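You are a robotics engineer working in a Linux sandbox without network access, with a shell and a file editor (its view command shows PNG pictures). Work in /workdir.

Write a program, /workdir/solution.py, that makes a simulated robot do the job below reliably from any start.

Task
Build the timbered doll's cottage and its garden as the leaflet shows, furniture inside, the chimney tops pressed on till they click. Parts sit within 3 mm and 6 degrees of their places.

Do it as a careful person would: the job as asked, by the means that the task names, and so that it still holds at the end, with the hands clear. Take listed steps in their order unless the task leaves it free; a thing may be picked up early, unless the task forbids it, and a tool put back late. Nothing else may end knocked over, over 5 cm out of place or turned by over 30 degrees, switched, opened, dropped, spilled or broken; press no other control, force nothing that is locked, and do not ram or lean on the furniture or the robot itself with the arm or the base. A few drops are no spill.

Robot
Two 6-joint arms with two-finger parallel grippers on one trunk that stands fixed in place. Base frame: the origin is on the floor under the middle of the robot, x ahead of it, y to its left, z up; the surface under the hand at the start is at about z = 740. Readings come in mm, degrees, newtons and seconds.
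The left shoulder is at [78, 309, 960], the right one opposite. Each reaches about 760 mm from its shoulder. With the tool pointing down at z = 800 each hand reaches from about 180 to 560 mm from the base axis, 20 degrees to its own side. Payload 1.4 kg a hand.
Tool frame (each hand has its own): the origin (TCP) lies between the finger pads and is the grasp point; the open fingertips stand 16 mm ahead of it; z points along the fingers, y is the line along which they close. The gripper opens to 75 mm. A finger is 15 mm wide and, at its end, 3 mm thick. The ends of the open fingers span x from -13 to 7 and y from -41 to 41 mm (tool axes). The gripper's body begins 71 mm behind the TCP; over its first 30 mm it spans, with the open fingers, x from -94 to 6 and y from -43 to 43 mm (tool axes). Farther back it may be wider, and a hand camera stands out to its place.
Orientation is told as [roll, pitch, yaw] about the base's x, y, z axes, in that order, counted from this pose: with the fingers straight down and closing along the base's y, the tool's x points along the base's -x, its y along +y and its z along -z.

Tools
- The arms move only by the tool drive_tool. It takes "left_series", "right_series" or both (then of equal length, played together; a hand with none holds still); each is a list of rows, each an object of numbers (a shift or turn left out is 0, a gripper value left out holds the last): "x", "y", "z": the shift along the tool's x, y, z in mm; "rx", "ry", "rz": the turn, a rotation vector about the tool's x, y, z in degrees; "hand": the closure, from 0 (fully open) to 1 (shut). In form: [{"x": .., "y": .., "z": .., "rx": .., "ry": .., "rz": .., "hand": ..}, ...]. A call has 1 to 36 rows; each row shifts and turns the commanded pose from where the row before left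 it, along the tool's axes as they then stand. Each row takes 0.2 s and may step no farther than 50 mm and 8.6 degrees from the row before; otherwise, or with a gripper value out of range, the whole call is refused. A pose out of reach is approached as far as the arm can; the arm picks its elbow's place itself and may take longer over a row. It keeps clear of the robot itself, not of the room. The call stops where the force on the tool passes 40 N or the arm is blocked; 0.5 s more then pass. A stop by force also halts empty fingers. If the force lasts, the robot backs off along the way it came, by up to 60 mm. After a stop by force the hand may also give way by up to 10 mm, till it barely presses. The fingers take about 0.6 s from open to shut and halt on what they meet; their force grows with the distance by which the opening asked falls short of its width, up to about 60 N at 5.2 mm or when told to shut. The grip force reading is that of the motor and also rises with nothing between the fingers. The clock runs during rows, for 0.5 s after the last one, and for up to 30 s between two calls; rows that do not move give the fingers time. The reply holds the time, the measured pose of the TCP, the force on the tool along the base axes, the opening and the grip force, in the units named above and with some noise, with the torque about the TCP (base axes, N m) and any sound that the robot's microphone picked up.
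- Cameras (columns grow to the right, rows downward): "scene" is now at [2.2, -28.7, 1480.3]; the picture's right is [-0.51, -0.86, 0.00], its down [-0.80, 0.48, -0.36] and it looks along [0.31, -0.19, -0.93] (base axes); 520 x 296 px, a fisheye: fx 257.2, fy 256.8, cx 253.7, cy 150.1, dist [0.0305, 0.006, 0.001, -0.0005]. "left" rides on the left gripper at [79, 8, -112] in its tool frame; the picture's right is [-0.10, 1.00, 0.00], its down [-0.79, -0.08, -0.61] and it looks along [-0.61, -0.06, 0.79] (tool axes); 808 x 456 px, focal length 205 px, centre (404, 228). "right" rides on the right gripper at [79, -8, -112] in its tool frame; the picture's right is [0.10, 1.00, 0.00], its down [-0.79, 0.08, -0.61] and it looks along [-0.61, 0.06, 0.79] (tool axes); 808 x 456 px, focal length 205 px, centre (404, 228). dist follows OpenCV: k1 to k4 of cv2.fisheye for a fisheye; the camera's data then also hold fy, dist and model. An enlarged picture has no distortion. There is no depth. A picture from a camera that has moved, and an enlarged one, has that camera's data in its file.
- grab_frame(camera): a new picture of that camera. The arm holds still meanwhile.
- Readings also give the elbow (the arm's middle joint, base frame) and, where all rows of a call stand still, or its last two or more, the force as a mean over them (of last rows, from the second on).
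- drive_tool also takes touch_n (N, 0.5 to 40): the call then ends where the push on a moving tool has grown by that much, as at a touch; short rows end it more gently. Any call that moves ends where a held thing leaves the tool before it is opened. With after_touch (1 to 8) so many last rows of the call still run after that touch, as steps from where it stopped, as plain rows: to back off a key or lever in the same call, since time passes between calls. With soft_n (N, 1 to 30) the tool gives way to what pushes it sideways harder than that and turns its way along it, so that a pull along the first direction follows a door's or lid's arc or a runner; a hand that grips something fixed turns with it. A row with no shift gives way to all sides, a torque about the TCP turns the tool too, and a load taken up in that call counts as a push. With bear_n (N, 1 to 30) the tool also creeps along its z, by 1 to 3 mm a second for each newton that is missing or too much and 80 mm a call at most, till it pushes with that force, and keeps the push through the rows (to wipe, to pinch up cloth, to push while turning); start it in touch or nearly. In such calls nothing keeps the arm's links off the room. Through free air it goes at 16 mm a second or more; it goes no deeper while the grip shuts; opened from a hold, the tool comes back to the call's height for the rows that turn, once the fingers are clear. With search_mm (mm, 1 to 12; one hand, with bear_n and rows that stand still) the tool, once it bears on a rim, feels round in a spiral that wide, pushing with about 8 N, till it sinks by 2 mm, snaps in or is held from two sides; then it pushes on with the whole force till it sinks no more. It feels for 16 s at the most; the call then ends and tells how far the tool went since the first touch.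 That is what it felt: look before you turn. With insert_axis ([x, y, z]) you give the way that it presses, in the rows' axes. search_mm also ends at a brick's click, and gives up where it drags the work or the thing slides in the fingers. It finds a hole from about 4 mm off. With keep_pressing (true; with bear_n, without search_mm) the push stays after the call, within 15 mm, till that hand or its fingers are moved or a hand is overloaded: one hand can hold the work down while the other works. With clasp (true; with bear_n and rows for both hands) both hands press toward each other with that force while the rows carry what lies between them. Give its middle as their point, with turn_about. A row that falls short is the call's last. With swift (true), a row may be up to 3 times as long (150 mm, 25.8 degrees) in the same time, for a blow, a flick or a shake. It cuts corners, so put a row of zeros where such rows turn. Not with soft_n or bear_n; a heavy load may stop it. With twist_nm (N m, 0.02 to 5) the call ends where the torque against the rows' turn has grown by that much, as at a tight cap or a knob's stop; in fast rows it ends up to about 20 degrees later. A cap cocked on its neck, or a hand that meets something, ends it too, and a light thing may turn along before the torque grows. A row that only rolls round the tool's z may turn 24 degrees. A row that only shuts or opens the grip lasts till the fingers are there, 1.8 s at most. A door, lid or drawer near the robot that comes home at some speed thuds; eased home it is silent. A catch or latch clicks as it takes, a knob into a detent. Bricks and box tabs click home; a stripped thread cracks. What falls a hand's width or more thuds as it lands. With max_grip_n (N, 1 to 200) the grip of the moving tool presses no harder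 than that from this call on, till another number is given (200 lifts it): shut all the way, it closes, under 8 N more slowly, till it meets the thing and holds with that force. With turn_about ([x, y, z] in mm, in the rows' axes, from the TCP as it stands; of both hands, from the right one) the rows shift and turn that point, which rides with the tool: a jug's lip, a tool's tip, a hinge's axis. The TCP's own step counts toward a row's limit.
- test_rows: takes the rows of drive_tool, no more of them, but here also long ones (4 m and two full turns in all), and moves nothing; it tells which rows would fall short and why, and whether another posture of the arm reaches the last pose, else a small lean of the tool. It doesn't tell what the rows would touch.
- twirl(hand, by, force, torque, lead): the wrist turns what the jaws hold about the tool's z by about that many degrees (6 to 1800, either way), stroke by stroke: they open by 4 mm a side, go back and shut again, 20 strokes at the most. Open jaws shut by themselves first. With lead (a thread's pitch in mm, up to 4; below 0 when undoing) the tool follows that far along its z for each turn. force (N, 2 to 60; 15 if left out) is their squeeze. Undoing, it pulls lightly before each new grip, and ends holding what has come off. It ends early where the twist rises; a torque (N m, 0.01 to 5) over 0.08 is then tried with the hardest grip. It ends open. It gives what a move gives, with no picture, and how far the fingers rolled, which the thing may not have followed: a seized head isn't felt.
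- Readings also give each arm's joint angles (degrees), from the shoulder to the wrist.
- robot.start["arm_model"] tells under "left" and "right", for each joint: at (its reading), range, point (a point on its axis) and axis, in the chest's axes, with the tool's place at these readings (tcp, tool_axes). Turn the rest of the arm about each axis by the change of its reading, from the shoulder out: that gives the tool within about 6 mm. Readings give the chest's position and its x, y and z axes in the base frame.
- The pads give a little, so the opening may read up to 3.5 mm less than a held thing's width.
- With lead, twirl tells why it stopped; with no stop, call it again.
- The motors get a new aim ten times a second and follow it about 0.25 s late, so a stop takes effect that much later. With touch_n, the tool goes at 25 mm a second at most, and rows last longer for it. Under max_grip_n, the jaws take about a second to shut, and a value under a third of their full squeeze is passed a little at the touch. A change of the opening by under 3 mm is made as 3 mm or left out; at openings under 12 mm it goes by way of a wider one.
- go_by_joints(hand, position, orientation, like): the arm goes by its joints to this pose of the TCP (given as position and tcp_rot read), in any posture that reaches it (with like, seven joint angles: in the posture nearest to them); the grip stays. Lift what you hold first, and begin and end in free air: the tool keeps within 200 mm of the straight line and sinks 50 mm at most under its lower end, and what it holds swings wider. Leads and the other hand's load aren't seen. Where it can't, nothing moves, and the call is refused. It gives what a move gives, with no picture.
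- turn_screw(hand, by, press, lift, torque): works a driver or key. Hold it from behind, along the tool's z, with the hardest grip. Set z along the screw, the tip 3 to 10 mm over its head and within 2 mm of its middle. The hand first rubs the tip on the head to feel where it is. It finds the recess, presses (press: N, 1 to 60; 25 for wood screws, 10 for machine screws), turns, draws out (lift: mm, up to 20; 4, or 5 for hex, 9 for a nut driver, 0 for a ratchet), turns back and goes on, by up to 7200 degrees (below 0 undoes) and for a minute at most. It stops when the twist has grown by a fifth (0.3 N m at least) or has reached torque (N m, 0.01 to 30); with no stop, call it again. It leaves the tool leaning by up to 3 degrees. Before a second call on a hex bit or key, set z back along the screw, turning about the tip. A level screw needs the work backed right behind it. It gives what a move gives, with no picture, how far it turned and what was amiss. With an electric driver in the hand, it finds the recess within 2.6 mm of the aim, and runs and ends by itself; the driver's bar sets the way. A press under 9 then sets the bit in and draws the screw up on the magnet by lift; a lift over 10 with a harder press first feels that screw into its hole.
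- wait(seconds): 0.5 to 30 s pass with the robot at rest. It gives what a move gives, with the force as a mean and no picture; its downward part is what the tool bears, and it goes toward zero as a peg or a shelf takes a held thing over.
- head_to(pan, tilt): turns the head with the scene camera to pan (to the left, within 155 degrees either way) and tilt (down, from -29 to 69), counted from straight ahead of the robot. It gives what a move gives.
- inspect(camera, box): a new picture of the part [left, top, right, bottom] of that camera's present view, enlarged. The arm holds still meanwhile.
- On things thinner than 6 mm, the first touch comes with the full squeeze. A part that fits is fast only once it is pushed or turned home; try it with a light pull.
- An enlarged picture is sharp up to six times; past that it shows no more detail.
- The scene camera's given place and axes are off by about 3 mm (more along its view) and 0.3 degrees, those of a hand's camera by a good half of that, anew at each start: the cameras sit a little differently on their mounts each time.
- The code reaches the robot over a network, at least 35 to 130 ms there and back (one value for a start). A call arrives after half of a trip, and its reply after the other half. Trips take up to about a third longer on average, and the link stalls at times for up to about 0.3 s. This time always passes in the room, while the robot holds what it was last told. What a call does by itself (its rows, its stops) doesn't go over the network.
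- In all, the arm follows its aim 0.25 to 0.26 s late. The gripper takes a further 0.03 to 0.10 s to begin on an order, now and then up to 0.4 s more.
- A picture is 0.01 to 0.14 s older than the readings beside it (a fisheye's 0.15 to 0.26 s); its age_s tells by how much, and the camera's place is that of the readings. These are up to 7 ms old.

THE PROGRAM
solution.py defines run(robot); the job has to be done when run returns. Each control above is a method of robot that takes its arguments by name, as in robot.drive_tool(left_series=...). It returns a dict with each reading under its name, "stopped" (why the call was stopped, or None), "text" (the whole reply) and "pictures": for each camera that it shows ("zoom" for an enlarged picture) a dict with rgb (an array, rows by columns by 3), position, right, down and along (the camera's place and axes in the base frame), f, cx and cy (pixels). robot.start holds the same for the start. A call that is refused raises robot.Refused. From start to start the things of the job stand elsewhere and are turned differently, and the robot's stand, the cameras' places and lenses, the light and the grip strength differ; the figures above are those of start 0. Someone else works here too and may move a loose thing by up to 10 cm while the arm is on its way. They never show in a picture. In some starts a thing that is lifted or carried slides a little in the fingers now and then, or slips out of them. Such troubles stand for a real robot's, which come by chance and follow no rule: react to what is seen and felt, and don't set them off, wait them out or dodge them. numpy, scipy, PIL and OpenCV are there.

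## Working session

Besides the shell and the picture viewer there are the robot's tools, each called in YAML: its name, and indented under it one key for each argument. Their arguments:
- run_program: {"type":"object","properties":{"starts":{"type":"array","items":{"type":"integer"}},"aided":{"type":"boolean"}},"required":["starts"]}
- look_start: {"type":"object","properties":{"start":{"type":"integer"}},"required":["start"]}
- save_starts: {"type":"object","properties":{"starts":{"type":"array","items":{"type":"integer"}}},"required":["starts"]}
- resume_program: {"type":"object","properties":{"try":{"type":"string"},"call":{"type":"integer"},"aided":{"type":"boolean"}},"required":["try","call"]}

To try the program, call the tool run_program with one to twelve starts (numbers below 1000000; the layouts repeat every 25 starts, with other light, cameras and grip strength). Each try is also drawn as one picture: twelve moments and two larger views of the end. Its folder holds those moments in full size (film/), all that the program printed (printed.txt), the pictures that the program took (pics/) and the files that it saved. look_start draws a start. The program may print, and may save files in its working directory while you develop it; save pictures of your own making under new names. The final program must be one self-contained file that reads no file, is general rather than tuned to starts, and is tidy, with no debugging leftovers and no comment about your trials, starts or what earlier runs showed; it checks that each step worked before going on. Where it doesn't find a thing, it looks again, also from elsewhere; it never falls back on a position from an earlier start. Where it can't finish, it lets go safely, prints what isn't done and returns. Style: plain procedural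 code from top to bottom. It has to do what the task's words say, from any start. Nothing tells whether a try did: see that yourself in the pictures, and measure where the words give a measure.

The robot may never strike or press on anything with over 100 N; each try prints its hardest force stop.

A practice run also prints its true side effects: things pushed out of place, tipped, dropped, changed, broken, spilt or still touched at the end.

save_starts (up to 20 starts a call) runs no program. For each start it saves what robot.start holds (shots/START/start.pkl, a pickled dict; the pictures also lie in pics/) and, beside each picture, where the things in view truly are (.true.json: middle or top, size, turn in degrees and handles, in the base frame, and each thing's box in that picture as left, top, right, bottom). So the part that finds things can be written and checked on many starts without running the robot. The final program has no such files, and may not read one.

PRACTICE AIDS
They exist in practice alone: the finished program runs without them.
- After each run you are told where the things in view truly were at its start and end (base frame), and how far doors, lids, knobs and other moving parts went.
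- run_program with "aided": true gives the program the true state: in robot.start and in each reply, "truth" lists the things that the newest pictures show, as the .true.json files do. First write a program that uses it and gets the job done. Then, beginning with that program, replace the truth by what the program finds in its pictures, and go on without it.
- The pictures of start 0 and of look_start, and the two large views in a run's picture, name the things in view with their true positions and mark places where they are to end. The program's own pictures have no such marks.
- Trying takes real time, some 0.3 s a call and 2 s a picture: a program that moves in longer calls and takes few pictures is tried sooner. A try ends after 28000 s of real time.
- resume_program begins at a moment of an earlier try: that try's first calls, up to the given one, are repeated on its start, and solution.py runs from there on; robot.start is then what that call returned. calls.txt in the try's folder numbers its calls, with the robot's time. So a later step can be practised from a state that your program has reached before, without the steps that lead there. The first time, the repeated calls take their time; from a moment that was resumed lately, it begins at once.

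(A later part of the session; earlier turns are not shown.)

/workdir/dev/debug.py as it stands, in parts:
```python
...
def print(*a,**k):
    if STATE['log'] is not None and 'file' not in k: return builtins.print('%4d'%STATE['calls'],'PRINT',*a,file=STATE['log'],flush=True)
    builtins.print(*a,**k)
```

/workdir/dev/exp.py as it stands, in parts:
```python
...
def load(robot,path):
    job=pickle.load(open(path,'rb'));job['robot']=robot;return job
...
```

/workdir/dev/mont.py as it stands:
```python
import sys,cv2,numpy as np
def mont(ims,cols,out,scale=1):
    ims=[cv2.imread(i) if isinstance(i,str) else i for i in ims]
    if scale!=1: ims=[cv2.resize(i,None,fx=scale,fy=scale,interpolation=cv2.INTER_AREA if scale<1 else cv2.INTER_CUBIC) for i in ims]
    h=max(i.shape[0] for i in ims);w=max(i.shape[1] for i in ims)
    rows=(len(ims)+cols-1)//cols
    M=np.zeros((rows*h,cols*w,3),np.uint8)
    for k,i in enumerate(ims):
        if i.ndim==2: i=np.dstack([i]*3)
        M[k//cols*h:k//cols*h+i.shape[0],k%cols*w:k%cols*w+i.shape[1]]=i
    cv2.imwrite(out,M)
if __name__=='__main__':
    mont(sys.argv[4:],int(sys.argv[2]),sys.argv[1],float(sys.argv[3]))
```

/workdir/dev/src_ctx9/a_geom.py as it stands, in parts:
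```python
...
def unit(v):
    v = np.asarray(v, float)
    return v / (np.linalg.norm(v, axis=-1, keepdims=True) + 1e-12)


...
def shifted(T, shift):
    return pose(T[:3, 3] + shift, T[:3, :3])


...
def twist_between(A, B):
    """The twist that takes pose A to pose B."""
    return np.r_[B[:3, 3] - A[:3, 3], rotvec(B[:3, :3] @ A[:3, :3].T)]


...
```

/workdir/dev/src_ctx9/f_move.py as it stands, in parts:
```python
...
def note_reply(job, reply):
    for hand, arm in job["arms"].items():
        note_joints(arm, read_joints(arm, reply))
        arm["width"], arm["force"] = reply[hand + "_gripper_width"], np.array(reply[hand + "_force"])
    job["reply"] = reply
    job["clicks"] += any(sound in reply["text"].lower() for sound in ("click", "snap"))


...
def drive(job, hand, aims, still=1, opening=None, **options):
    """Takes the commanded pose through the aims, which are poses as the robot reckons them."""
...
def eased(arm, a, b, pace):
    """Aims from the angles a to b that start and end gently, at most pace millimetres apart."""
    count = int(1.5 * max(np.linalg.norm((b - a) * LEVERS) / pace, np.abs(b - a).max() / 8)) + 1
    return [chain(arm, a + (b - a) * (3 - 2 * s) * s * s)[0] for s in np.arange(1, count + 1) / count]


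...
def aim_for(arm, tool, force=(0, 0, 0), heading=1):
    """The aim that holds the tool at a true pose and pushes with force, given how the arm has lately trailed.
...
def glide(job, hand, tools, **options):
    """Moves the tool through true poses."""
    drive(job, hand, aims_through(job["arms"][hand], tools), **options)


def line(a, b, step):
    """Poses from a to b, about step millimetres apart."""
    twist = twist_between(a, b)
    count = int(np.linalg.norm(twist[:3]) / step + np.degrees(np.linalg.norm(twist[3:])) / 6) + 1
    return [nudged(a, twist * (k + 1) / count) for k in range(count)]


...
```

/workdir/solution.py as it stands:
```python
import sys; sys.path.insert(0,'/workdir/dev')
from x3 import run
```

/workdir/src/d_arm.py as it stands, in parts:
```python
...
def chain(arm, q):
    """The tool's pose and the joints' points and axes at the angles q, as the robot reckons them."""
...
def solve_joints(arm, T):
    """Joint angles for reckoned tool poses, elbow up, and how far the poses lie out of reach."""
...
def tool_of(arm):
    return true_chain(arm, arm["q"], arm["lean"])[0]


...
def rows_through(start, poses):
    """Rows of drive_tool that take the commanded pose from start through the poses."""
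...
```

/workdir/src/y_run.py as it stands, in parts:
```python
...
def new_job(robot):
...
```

```bash
cd /workdir && cat > dev/x3.py <<'EOF'
from lib import *
def run(robot):
    job=new_job(robot);hand='left';arm=job['arms'][hand];out=[];rng=np.random.default_rng(1)
    def go(aims,still=1):
        rows=rows_through(arm['aim'],aims)+[{'x':0.}]*still;arm['aim']=aims[-1] if aims else arm['aim']
        r=robot.drive_tool(left_series=rows);note_reply(job,r)
        if r['stopped'] or 'out of reach' in r['text']: print(r['stopped'],r['text'][:200])
        return r
    for q3,q2,q4 in ((75,45,55),(50,60,40),(36,66,40)):
        q0=np.array([-25,q2,q3,q4,75,20.]);T0=chain(arm,q0)[0];print(T0[:3,3],T0[:3,2])
        go(eased(arm,solve_joints(arm,arm['aim'])[0],q0-[0,4,0,0,0,0],50))
        rad=unit((T0[:3,3]-arm['points'][0])*[1,1,0])
        for v in ('now','in3','in6','in10','out6','j2','j3.5','j2f','in6f'):
            go([shifted(T0,18*Z)]);go(line(shifted(T0,18*Z),T0,4.6));arm['aim']=chain(arm,arm['q']+SHOULDER_FRICTION)[0]
            for rep in range(10):
                T=shifted(T0,rng.normal(0,.5,3));S=shifted(T,18*Z+{'in3':-3,'in6':-6,'in6f':-6,'in10':-10,'out6':6}.get(v,0)*rad)
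                if v[0]=='j': S=chain(arm,solve_joints(arm,S)[0]+float(v[1:].rstrip('f'))*np.array([0,-.7,1,-.3,0,0]))[0]
                r=go(line(arm['aim'],S,10)+line(S,T,10 if v[-1]=='f' else 4.6));a=arm['q'].copy();F=np.array(r['left_force'])
                r=go(line(T,shifted(T,-7*Z),4))
                out.append((q3,v,T,a,arm['q'].copy(),F))
    pickle.dump((out,arm),open('x3.pkl','wb'))
EOF
cat > dev/x3a.py <<'EOF'
from lib import *
out,arm=pickle.load(open(sys.argv[1],'rb'))
rows={}
for q3,v,T,q,q2,F in out:
    rad=unit((T[:3,3]-arm['points'][0])*[1,1,0]);B=np.array([rad,np.cross(Z,rad),Z]);M=chain(arm,q)[0]
    rows.setdefault((q3,v),[]).append(np.r_[B@twist_between(T,M)[:3],B@twist_between(M,chain(arm,q2)[0])[:3],F@rad,q[2]])
for k,r in rows.items():
    r=np.array(r);d=np.diff(r[:,:3],axis=0);print('%s %-5s'%k,'err',r.mean(0)[:3],'drift',d.mean(0),'sd',d.std(0)/2**.5,'| lower',r.mean(0)[3:6],r.std(0)[3:6],'F %.1f %.1f q3 %.0f'%(r[:,6].mean(),r[:,6].std(),r[:,7].mean()))
for k in sys.argv[2:]:
    a,b=k.split(',');print(np.array(rows[int(a),b]))
EOF
```

```text
(no output)
```

run_program:
  starts: [0]

```text
start 0: the program ran to its end; ended at 1035 s after 597 calls; force stops 0; side effects: none; picture: runs/042_start0/film.png
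truly, at the start (base frame, mm): long wall panel middle [628.0, 152.0, 778.0], turned -90.0 degrees; red door panel middle [576.0, 240.0, 778.0], turned -90.0 degrees; side wall panel middle [524.0, 120.0, 778.0], turned -90.0 degrees; window panel middle [524.0, 240.0, 778.0], turned -90.0 degrees; side wall panel middle [576.0, 120.0, 778.0], turned -90.0 degrees; window panel middle [472.0, 102.0, 778.0], turned -90.0 degrees; brick fireplace middle [514.0, 304.0, 772.0], turned -99.0 degrees; stair flight middle [404.0, 326.0, 764.0], turned 161.0 degrees; loft floor middle [392.0, 155.0, 763.0], turned -90.0 degrees; gable panel middle [468.0, -295.0, 774.0], turned -90.0 degrees; gable panel middle [520.0, -295.0, 774.0], turned -90.0 degrees; attic cot middle [331.0, -411.0, 755.0], turned -20.0 degrees; slate roof middle [600.0, -330.0, 788.0], turned -90.0 degrees; chimney stack middle [390.0, -439.0, 764.0], turned 139.0 degrees; picket fence middle [438.0, -25.0, 763.0], turned -90.0 degrees; picket fence middle [438.0, -135.0, 763.0], turned -90.0 degrees
truly, at the end (base frame, mm): long wall panel middle [628.0, 152.0, 778.0], turned -90.0 degrees; red door panel middle [576.0, 240.0, 778.0], turned -90.0 degrees; side wall panel middle [524.0, 120.0, 778.0], turned -90.0 degrees; window panel middle [524.0, 240.0, 778.0], turned -90.0 degrees; side wall panel middle [576.0, 120.0, 778.0], turned -90.0 degrees; window panel middle [472.0, 102.0, 778.0], turned -90.0 degrees; brick fireplace middle [514.0, 304.0, 772.0], turned -99.0 degrees; stair flight middle [404.0, 326.0, 764.0], turned 161.0 degrees; loft floor middle [392.0, 155.0, 763.0], turned -90.0 degrees; gable panel middle [468.0, -295.0, 774.0], turned -90.0 degrees; gable panel middle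 [520.0, -295.0, 774.0], turned -90.0 degrees; attic cot middle [331.0, -411.0, 755.0], turned -20.0 degrees; slate roof middle [600.0, -330.0, 788.0], turned -90.0 degrees; chimney stack middle [390.0, -439.0, 764.0], turned 139.0 degrees; picket fence middle [438.0, -25.0, 763.0], turned -90.0 degrees; picket fence middle [438.0, -135.0, 763.0], turned -90.0 degrees
[472.12 428.56 842.68] [ 0.19 -0.2  -0.96]
[609.12 492.44 844.11] [ 0.55 -0.03 -0.84]
[648.84 510.97 867.87] [ 0.65  0.02 -0.76]
```

```bash
cd /workdir && python3 dev/x3a.py runs/042_start0/x3.pkl 50,now 50,in6
```

```text
75 now   err [-1.68 -0.25  0.55] drift [-0.32 -0.14 -0.32] sd [1.27 0.38 2.1 ] | lower [ 1.02  0.2  -3.78] [1.01 0.32 1.34] F 1.6 0.9 q3 75
75 in3   err [-0.21 -0.64  5.14] drift [ 0.01 -0.08  0.03] sd [0.64 0.31 0.62] | lower [ 2.43  0.32 -3.76] [0.97 0.26 0.82] F -0.9 1.4 q3 75
75 in6   err [-2.8   0.5   3.81] drift [-0.33  0.13 -0.36] sd [0.66 0.41 0.47] | lower [ 3.47  0.56 -4.71] [0.66 0.26 0.95] F -3.0 0.9 q3 76
75 in10  err [-3.88  0.34  3.04] drift [-0.16  0.02 -0.01] sd [0.23 0.18 0.54] | lower [ 4.08  0.53 -4.02] [0.43 0.2  0.77] F -3.4 1.3 q3 76
75 out6  err [1.35 0.36 3.08] drift [-0.01 -0.02 -0.36] sd [0.93 0.54 1.53] | lower [ 0.91  0.13 -3.93] [0.81 0.4  1.26] F 1.9 0.8 q3 75
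75 j2    err [-1.22 -0.14  8.4 ] drift [-0.5  -0.16 -0.32] sd [1.15 0.35 1.23] | lower [ 2.96  0.39 -5.36] [1.32 0.45 1.08] F -2.3 1.2 q3 76
75 j3.5  err [-2.75  0.23  5.46] drift [-0.08  0.16  0.09] sd [0.4  0.65 0.3 ] | lower [ 4.45  0.75 -4.03] [0.53 0.28 0.73] F -3.6 1.1 q3 76
75 j2f   err [-1.27  0.6   7.01] drift [-0.35 -0.07 -0.04] sd [0.48 0.38 0.85] | lower [ 3.25  0.36 -5.61] [0.78 0.32 0.68] F -2.9 0.4 q3 76
75 in6f  err [-1.48 -0.11  7.33] drift [-0.39 -0.11 -0.22] sd [0.98 0.36 1.16] | lower [ 3.16  0.43 -5.62] [0.93 0.25 0.95] F -3.2 1.1 q3 76
50 now   err [-0.15 -0.78  1.13] drift [-0.08 -0.23 -0.39] sd [1.07 0.29 2.11] | lower [ 0.65  0.13 -4.07] [0.74 0.13 1.71] F 2.0 1.0 q3 51
50 in3   err [-2.26 -2.09  7.17] drift [-0.33 -0.1  -0.07] sd [1.02 0.26 1.16] | lower [ 2.67  0.23 -1.33] [1.29 0.38 1.95] F 0.2 1.9 q3 52
50 in6   err [-1.92 -1.07  8.23] drift [0.11 0.1  0.32] sd [0.47 0.19 0.79] | lower [ 3.59  0.33 -2.93] [0.51 0.24 1.93] F -5.8 0.8 q3 52
50 in10  err [-1.73 -1.37  5.08] drift [-0.13 -0.16  0.34] sd [0.9  0.27 0.98] | lower [ 2.66  0.15 -2.25] [0.9  0.29 1.6 ] F -5.5 1.0 q3 52
50 out6  err [ 0.41 -1.08  2.89] drift [-0.18 -0.02 -0.65] sd [0.92 0.38 1.52] | lower [ 0.82  0.02 -3.37] [0.72 0.46 1.24] F 3.7 2.3 q3 50
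50 j2    err [ 0.34 -0.26 13.85] drift [-0.38 -0.06 -0.41] sd [0.68 0.18 1.49] | lower [ 1.49  0.16 -3.02] [1.24 0.36 1.84] F 0.3 1.6 q3 51
50 j3.5  err [-0.37  0.11  8.57] drift [0.33 0.05 0.4 ] sd [0.82 0.35 2.01] | lower [ 3.26  0.16 -2.6 ] [0.86 0.41 1.79] F -3.6 1.6 q3 50
50 j2f   err [-1.53  0.16  1.59] drift [-0.03 -0.   -0.01] sd [1.22 0.43 0.82] | lower [ 1.66 -0.06 -2.9 ] [1.31 0.29 1.35] F -0.6 3.0 q3 51
50 in6f  err [-2.19 -0.67  7.23] drift [-0.15 -0.12 -0.14] sd [0.41 0.54 0.85] | lower [ 3.61  0.29 -2.33] [0.71 0.3  1.63] F -5.0 1.4 q3 52
36 now   err [ 0.22 -0.59 -0.15] drift [-0.24 -0.06 -0.67] sd [0.45 0.21 2.66] | lower [ 0.42  0.15 -4.71] [0.71 0.39 2.28] F 1.0 3.0 q3 36
36 in3   err [0.37 0.09 8.54] drift [0.11 0.12 0.66] sd [0.95 0.34 2.66] | lower [ 0.89  0.1  -4.31] [1.08 0.21 2.03] F 0.9 1.8 q3 36
36 in6   err [ 0.59 -0.93 11.29] drift [0.02 0.01 0.03] sd [0.7  0.47 1.7 ] | lower [ 3.49  0.51 -1.04] [0.63 0.38 1.5 ] F -4.9 3.7 q3 36
36 in10  err [ 2.39 -0.81 10.73] drift [ 0.27 -0.1   0.02] sd [0.55 0.23 0.97] | lower [ 2.06  0.42 -1.01] [0.69 0.22 1.21] F -5.3 1.7 q3 36
36 out6  err [ -4.16  -0.65 -15.14] drift [ 0.03 -0.03 -0.12] sd [1.57 0.48 3.18] | lower [ 2.82  0.25 -0.02] [1.03 0.31 1.77] F 2.5 3.9 q3 36
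36 j2    err [ 1.14  0.88 10.32] drift [0.27 0.29 1.31] sd [1.29 0.3  5.71] | lower [ 0.72  0.15 -4.66] [0.76 0.28 1.74] F 3.2 1.7 q3 37
36 j3.5  err [ 1.65  0.24 13.98] drift [-0.14 -0.12 -0.53] sd [0.62 0.22 2.05] | lower [ 0.66  0.28 -5.1 ] [0.53 0.33 1.31] F 0.5 1.9 q3 36
36 j2f   err [0.7  0.25 5.94] drift [ 0.1   0.02 -0.66] sd [1.   0.34 3.34] | lower [-0.04 -0.09 -6.57] [0.66 0.32 1.78] F 2.3 1.6 q3 37
36 in6f  err [-0.66 -0.49  6.27] drift [ 0.04 -0.03 -0.  ] sd [1.04 0.47 2.11] | lower [ 3.08  0.38 -1.24] [0.7  0.16 2.04] F -4.5 2.0 q3 36
[[ 1.67  0.27  6.41 -0.17  0.03 -7.68  0.72 50.84]
 [-0.51  0.52  2.93  1.82  0.19 -1.89  1.96 50.42]
 [ 0.67 -0.26  2.98  0.23  0.08 -4.86  1.17 50.43]
 [-0.29 -0.68  1.05  0.72  0.38 -4.13  2.01 50.54]
 [-1.32 -0.92 -1.36  1.4   0.14 -2.9   1.94 51.2 ]
 [ 0.75 -0.62  1.81 -0.51 -0.14 -5.41  2.54 50.42]
 [-1.47 -1.51 -3.38  0.6   0.18 -3.67  4.08 51.68]
 [-1.08 -1.31 -0.9   0.58  0.13 -4.34  0.77 50.92]
 [-0.88 -1.43 -1.12  1.66  0.14 -1.37  3.02 51.34]
 [ 0.92 -1.83  2.94  0.11  0.17 -4.48  1.78 50.33]]
[[-1.8  -1.42  7.86  3.63  0.32 -2.01 -4.49 51.66]
 [-1.87 -1.42  7.9   3.52  0.44 -4.81 -5.86 52.08]
 [-2.33 -1.63  7.44  3.97  0.48 -0.62 -5.24 51.75]
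 [-2.4  -1.4   8.61  3.23  0.94 -5.64 -5.61 51.92]
 [-1.48 -1.25  7.1   4.23  0.27 -0.24 -7.43 51.94]
 [-2.74 -0.67  8.5   3.7   0.22 -3.8  -5.21 51.89]
 [-2.6  -0.92  7.88  3.03  0.38 -4.8  -5.55 52.03]
 [-1.64 -0.96  7.98  4.54  0.14 -0.17 -5.7  51.92]
 [-1.49 -0.53  8.28  2.95  0.07 -3.64 -5.66 51.29]
 [-0.84 -0.53 10.72  3.07  0.06 -3.53 -7.2  51.93]]
```

```bash
cd /workdir && cat > dev/t.py <<'EOF'
from lib import *
for f in ('runs/042_start0/x3.pkl',):
  out,arm=pickle.load(open(f,'rb'))
  for q3 in (75,50,36):
    for vs in (('now','out6'),('in6','in10','in6f')):
      X_=[];Y_=[]
      for v in vs:
        R=[o for o in out if o[0]==q3 and o[1]==v];qa=np.array([solve_joints(arm,o[2])[0] for o in R]);q=np.array([o[3] for o in R]);q2=np.array([o[4] for o in R])
        t=np.arange(len(R));det=lambda a:a-np.c_[np.ones(len(t)),t]@np.linalg.lstsq(np.c_[np.ones(len(t)),t],a,rcond=None)[0]
        X_.append(det(qa));Y_.append(np.c_[det(q),det(q2)])
      X_=np.concatenate(X_);Y_=np.concatenate(Y_)
      print(q3,vs,'aim sd',X_.std(0),'q sd',Y_.std(0)[:6],'slope',np.array([np.polyfit(X_[:,k],Y_[:,k],1)[0] for k in range(4)]),'resid',np.array([np.std(Y_[:,k]-np.polyval(np.polyfit(X_[:,k],Y_[:,k],1),X_[:,k])) for k in range(4)]))
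      print('    after lower sd',Y_.std(0)[6:10],'slope',np.array([np.polyfit(X_[:,k],Y_[:,6+k],1)[0] for k in range(4)]))
R=[o for o in out if o[0]==50 and o[1]=='now']
for o in R: print(solve_joints(arm,o[2])[0][1:4],o[3][1:4],o[4][1:4],o[5])
EOF
python3 dev/t.py
```

```text
75 ('now', 'out6') aim sd [0.05 0.11 0.2  0.11 0.   0.05] q sd [0.03 0.15 0.31 0.16 0.02 0.02] slope [ 0.22 -0.07  1.03  0.77] resid [0.03 0.15 0.24 0.13]
    after lower sd [0.04 0.07 0.32 0.18] slope [0.45 0.3  1.34 1.08]
75 ('in6', 'in10', 'in6f') aim sd [0.05 0.07 0.11 0.08 0.   0.05] q sd [0.04 0.12 0.17 0.14 0.01 0.02] slope [0.44 0.86 0.43 1.04] resid [0.03 0.11 0.16 0.11]
    after lower sd [0.04 0.11 0.19 0.13] slope [0.46 0.72 0.83 1.13]
50 ('now', 'out6') aim sd [0.05 0.14 0.29 0.16 0.03 0.05] q sd [0.04 0.1  0.4  0.22 0.01 0.02] slope [0.65 0.28 0.8  0.96] resid [0.03 0.09 0.32 0.15]
    after lower sd [0.03 0.04 0.39 0.22] slope [0.54 0.16 0.97 0.97]
50 ('in6', 'in10', 'in6f') aim sd [0.05 0.17 0.33 0.17 0.02 0.04] q sd [0.03 0.18 0.29 0.15 0.01 0.02] slope [0.47 0.73 0.68 0.62] resid [0.03 0.12 0.19 0.1 ]
    after lower sd [0.03 0.2  0.29 0.17] slope [0.48 0.83 0.72 0.6 ]
36 ('now', 'out6') aim sd [0.04 0.25 0.51 0.27 0.02 0.03] q sd [0.04 0.17 0.76 0.37 0.03 0.02] slope [0.84 0.29 0.95 0.73] resid [0.02 0.16 0.59 0.31]
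    after lower sd [0.04 0.16 0.62 0.35] slope [0.57 0.39 0.96 0.98]
36 ('in6', 'in10', 'in6f') aim sd [0.05 0.24 0.52 0.29 0.03 0.04] q sd [0.04 0.3  0.67 0.39 0.02 0.01] slope [0.44 1.02 1.05 1.07] resid [0.03 0.17 0.39 0.24]
    after lower sd [0.04 0.32 0.73 0.45] slope [0.57 1.09 1.21 1.28]
[59.99 50.28 39.73] [59.09 50.84 39.14] [59.49 51.8  37.89] [ 0.8 -0.1  1.8]
[60.49 49.14 40.34] [59.55 50.42 39.54] [59.6  50.94 38.45] [1.9 0.5 0.5]
[60.19 49.83 39.97] [59.61 50.43 39.43] [59.63 51.58 38.06] [1.2 0.1 1.6]
[60.2  49.66 40.15] [59.66 50.54 39.52] [59.6  51.72 38.02] [1.6 1.5 0.6]
[60.03 50.04 39.94] [59.58 51.2  39.21] [59.59 52.01 37.92] [1.7 1.  0.7]
[60.12 49.84 40.04] [59.68 50.42 39.43] [59.57 51.9  37.93] [2.1 1.7 0. ]
[59.79 50.49 39.72] [59.56 51.68 38.89] [59.52 52.69 37.58] [3.8 1.5 1.3]
[60.18 49.56 40.26] [59.61 50.92 39.32] [59.56 52.11 37.83] [0.4 1.2 1.1]
[60.08 49.93 39.99] [59.52 51.34 38.94] [59.53 51.79 37.98] [2.5 2.  0.6]
[60.28 49.49 40.25] [59.61 50.33 39.43] [59.61 51.4  38.19] [1.5 1.1 1.6]
```

```bash
cd /workdir && cat > dev/x3.py <<'EOF'
from lib import *
import lib
lib.DEBUG_call=lambda *a:None
def run(robot):
    job=new_job(robot);hand='left';arm=job['arms'][hand];arm['kit']=np.eye(4);out=[];rng=np.random.default_rng(1)
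    for q3,q2,q4 in ((75,45,55),(50,63,34),(58,57,68),(38,68,35)):
        q0=np.array([-25,q2,q3,q4,75,20.]);T0=chain(arm,q0)[0];print(T0[:3,3],T0[:3,2])
        drive(job,hand,eased(arm,solve_joints(arm,arm['aim'])[0],q0-[0,4,0,0,0,0],50))
        rad=unit((T0[:3,3]-arm['points'][0])*[1,1,0])
        for v,j2,step in (('now',0,4.6),('j1.2',1.2,6),('j2.5',2.5,8),('j2.5s',2.5,4.6)):
            for rep in range(13):
                S=shifted(T0,18*Z);S=chain(arm,solve_joints(arm,S)[0]-[0,j2,0,0,0,0])[0]
                glide(job,hand,line(tool_of(arm),S,10)+line(S,T0,step));e=twist_between(tool_of(arm),T0);a=arm['q'].copy()
                T1=shifted(T0,-7*Z);drive(job,hand,[aim_for(arm,T) for T in line(T0,T1,4)])
                arm['bias']=arm['bias']+.5*np.clip(e,-6,6)
                out.append((q3,v,T0,a,arm['q'].copy(),arm['force']))
    pickle.dump((out,arm),open('x3.pkl','wb'))
EOF
cat > dev/x3a.py <<'EOF'
from lib import *
out,arm=pickle.load(open(sys.argv[1],'rb'))
rows={}
for q3,v,T,q,q2,F in out:
    rad=unit((T[:3,3]-arm['points'][0])*[1,1,0]);B=np.array([rad,np.cross(Z,rad),Z]);M=chain(arm,q)[0]
    rows.setdefault((q3,v),[]).append(np.r_[B@twist_between(T,M)[:3],B@twist_between(shifted(T,-7*Z),chain(arm,q2)[0])[:3],q[1:3],q2[1:3]])
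for k,r in rows.items():
    r=np.array(r)[2:];print('%s %-5s'%k,'hover',r.mean(0)[:3],'sd',r.std(0)[:3],'| lower',r.mean(0)[3:6],r.std(0)[3:6],'corr %.1f'%np.corrcoef(r[:,0],r[:,3])[0,1],'dJ',(r[:,8:]-r[:,6:8]).mean(0))
for k in sys.argv[2:]:
    a,b=k.split(',');print(np.array(rows[int(a),b]))
EOF
```

```text
(no output)
```

run_program:
  starts: [0]

```text
start 0: the program ran to its end; ended at 892 s after 420 calls; force stops 0; side effects: none; picture: runs/043_start0/film.png
truly, at the start (base frame, mm): long wall panel middle [628.0, 152.0, 778.0], turned -90.0 degrees; red door panel middle [576.0, 240.0, 778.0], turned -90.0 degrees; side wall panel middle [524.0, 120.0, 778.0], turned -90.0 degrees; window panel middle [524.0, 240.0, 778.0], turned -90.0 degrees; side wall panel middle [576.0, 120.0, 778.0], turned -90.0 degrees; window panel middle [472.0, 102.0, 778.0], turned -90.0 degrees; brick fireplace middle [514.0, 304.0, 772.0], turned -99.0 degrees; stair flight middle [404.0, 326.0, 764.0], turned 161.0 degrees; loft floor middle [392.0, 155.0, 763.0], turned -90.0 degrees; gable panel middle [468.0, -295.0, 774.0], turned -90.0 degrees; gable panel middle [520.0, -295.0, 774.0], turned -90.0 degrees; attic cot middle [331.0, -411.0, 755.0], turned -20.0 degrees; slate roof middle [600.0, -330.0, 788.0], turned -90.0 degrees; chimney stack middle [390.0, -439.0, 764.0], turned 139.0 degrees; picket fence middle [438.0, -25.0, 763.0], turned -90.0 degrees; picket fence middle [438.0, -135.0, 763.0], turned -90.0 degrees
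truly, at the end (base frame, mm): long wall panel middle [628.0, 152.0, 778.0], turned -90.0 degrees; red door panel middle [576.0, 240.0, 778.0], turned -90.0 degrees; side wall panel middle [524.0, 120.0, 778.0], turned -90.0 degrees; window panel middle [524.0, 240.0, 778.0], turned -90.0 degrees; side wall panel middle [576.0, 120.0, 778.0], turned -90.0 degrees; window panel middle [472.0, 102.0, 778.0], turned -90.0 degrees; brick fireplace middle [514.0, 304.0, 772.0], turned -99.0 degrees; stair flight middle [404.0, 326.0, 764.0], turned 161.0 degrees; loft floor middle [392.0, 155.0, 763.0], turned -90.0 degrees; gable panel middle [468.0, -295.0, 774.0], turned -90.0 degrees; gable panel middle [520.0, -295.0, 774.0], turned -90.0 degrees; attic cot middle [331.0, -411.0, 755.0], turned -20.0 degrees; slate roof middle [600.0, -330.0, 788.0], turned -90.0 degrees; chimney stack middle [390.0, -439.0, 764.0], turned 139.0 degrees; picket fence middle [438.0, -25.0, 763.0], turned -90.0 degrees; picket fence middle [438.0, -135.0, 763.0], turned -90.0 degrees
[472.12 428.56 842.68] [ 0.19 -0.2  -0.96]
[623.84 499.31 823.34] [ 0.59 -0.01 -0.81]
[479.07 431.8  826.35] [ 0.06 -0.26 -0.96]
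[655.3  513.98 843.72] [ 0.66  0.02 -0.75]
```

```bash
cd /workdir && python3 dev/x3a.py runs/043_start0/x3.pkl
```

```text
75 now   hover [-0.14 -0.13 -0.06] sd [0.67 0.49 0.58] | lower [-0.22 -0.13 -0.64] [0.46 0.47 0.62] corr 0.5 dJ [0.6  0.74]
75 j1.2  hover [-0.02 -0.13 -0.5 ] sd [0.99 0.48 0.86] | lower [0.35 0.05 0.26] [0.56 0.42 0.45] corr 0.5 dJ [0.46 0.65]
75 j2.5  hover [0.02 0.01 0.01] sd [0.71 0.42 0.7 ] | lower [ 0.62  0.03 -0.09] [0.58 0.29 0.77] corr 0.7 dJ [0.65 0.53]
75 j2.5s hover [ 0.05 -0.34 -0.17] sd [0.72 0.35 1.12] | lower [ 1.06 -0.19  0.22] [0.68 0.31 0.49] corr 0.8 dJ [0.62 0.45]
50 now   hover [ 0.65 -0.28  0.44] sd [1.12 0.57 1.76] | lower [ 0.5  -0.42  0.85] [0.45 0.51 1.13] corr 0.7 dJ [0.41 0.7 ]
50 j1.2  hover [ 0.37 -0.24 -0.16] sd [0.92 0.4  1.82] | lower [ 0.63 -0.06  1.07] [0.63 0.38 1.23] corr 0.2 dJ [0.43 0.49]
50 j2.5  hover [ 0.03  0.25 -0.11] sd [0.99 0.43 1.69] | lower [0.53 0.39 0.81] [0.65 0.22 1.3 ] corr 0.5 dJ [0.46 0.54]
50 j2.5s hover [-0.33  0.6  -0.69] sd [0.98 0.42 2.  ] | lower [ 0.29  0.75 -0.39] [0.92 0.54 2.15] corr 0.4 dJ [0.66 0.25]
58 now   hover [-0.3   0.36  0.08] sd [0.9  0.33 1.04] | lower [-0.12  0.47  0.42] [0.73 0.32 0.43] corr 0.9 dJ [0.45 0.68]
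58 j1.2  hover [-0.03 -0.03 -0.28] sd [0.61 0.36 0.93] | lower [0.82 0.19 0.6 ] [0.63 0.29 0.7 ] corr 0.7 dJ [0.46 0.52]
58 j2.5  hover [0.17 0.09 0.13] sd [1.07 0.41 1.45] | lower [1.37 0.41 1.13] [0.59 0.46 0.74] corr 0.8 dJ [0.44 0.5 ]
58 j2.5s hover [-0.23  0.11 -0.04] sd [0.8  0.45 1.57] | lower [0.87 0.14 1.35] [0.95 0.21 0.91] corr -0.2 dJ [0.49 0.34]
38 now   hover [-0.35 -0.08 -0.86] sd [0.89 0.66 2.69] | lower [ 0.39 -0.09  2.4 ] [1.19 0.47 2.32] corr 0.6 dJ [0.08 0.8 ]
38 j1.2  hover [ 0.23  0.06 -0.01] sd [0.83 0.42 2.  ] | lower [0.64 0.18 0.79] [0.7  0.42 0.72] corr 0.8 dJ [0.38 0.66]
38 j2.5  hover [ 0.15 -0.29  0.16] sd [0.59 0.5  1.8 ] | lower [ 0.43 -0.22  1.3 ] [0.45 0.39 1.38] corr 0.1 dJ [0.38 0.55]
38 j2.5s hover [-0.04  0.02 -0.36] sd [0.51 0.5  1.45] | lower [ 0.62 -0.    1.1 ] [0.45 0.63 0.95] corr -0.5 dJ [0.35 0.61]
```

```bash
cd /workdir && wc -l src/*.py && cat dev/go.sh && cat dev/build.py
```

```text
   171 src/a_geom.py
   257 src/b_kit.py
   236 src/c_see.py
   178 src/d_arm.py
   148 src/e_plan.py
   376 src/e_route.py
   172 src/f_move.py
   184 src/g_look.py
   407 src/h_find.py
   388 src/i_work.py
   123 src/y_run.py
  2640 total
#!/bin/bash
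# go.sh "python kwargs for dev_run"
cat > /workdir/solution.py <<X
import sys; sys.path.insert(0,'/workdir/dev')
from lib import *
def run(robot): dev_run(robot,$1)
X
import glob,re,ast
text=''.join(open(f).read().rstrip('\n')+'\n'+('' if i else '') for i,f in enumerate(sorted(glob.glob('/workdir/src/[a-y]_*.py'))))
lines=[l for l in text.split('\n') if not re.match(r'\s*DEBUG\w*\(',l)]
text='\n'.join(lines)
text=re.sub(r'\n+(# -{70,}\n# [A-Z])',r'\n\n\n\1',text)
assert 'DEBUG' not in text
ast.parse(text)
open('/workdir/solution.py','w').write(text)
print(len(text.split('\n')),'lines')
```

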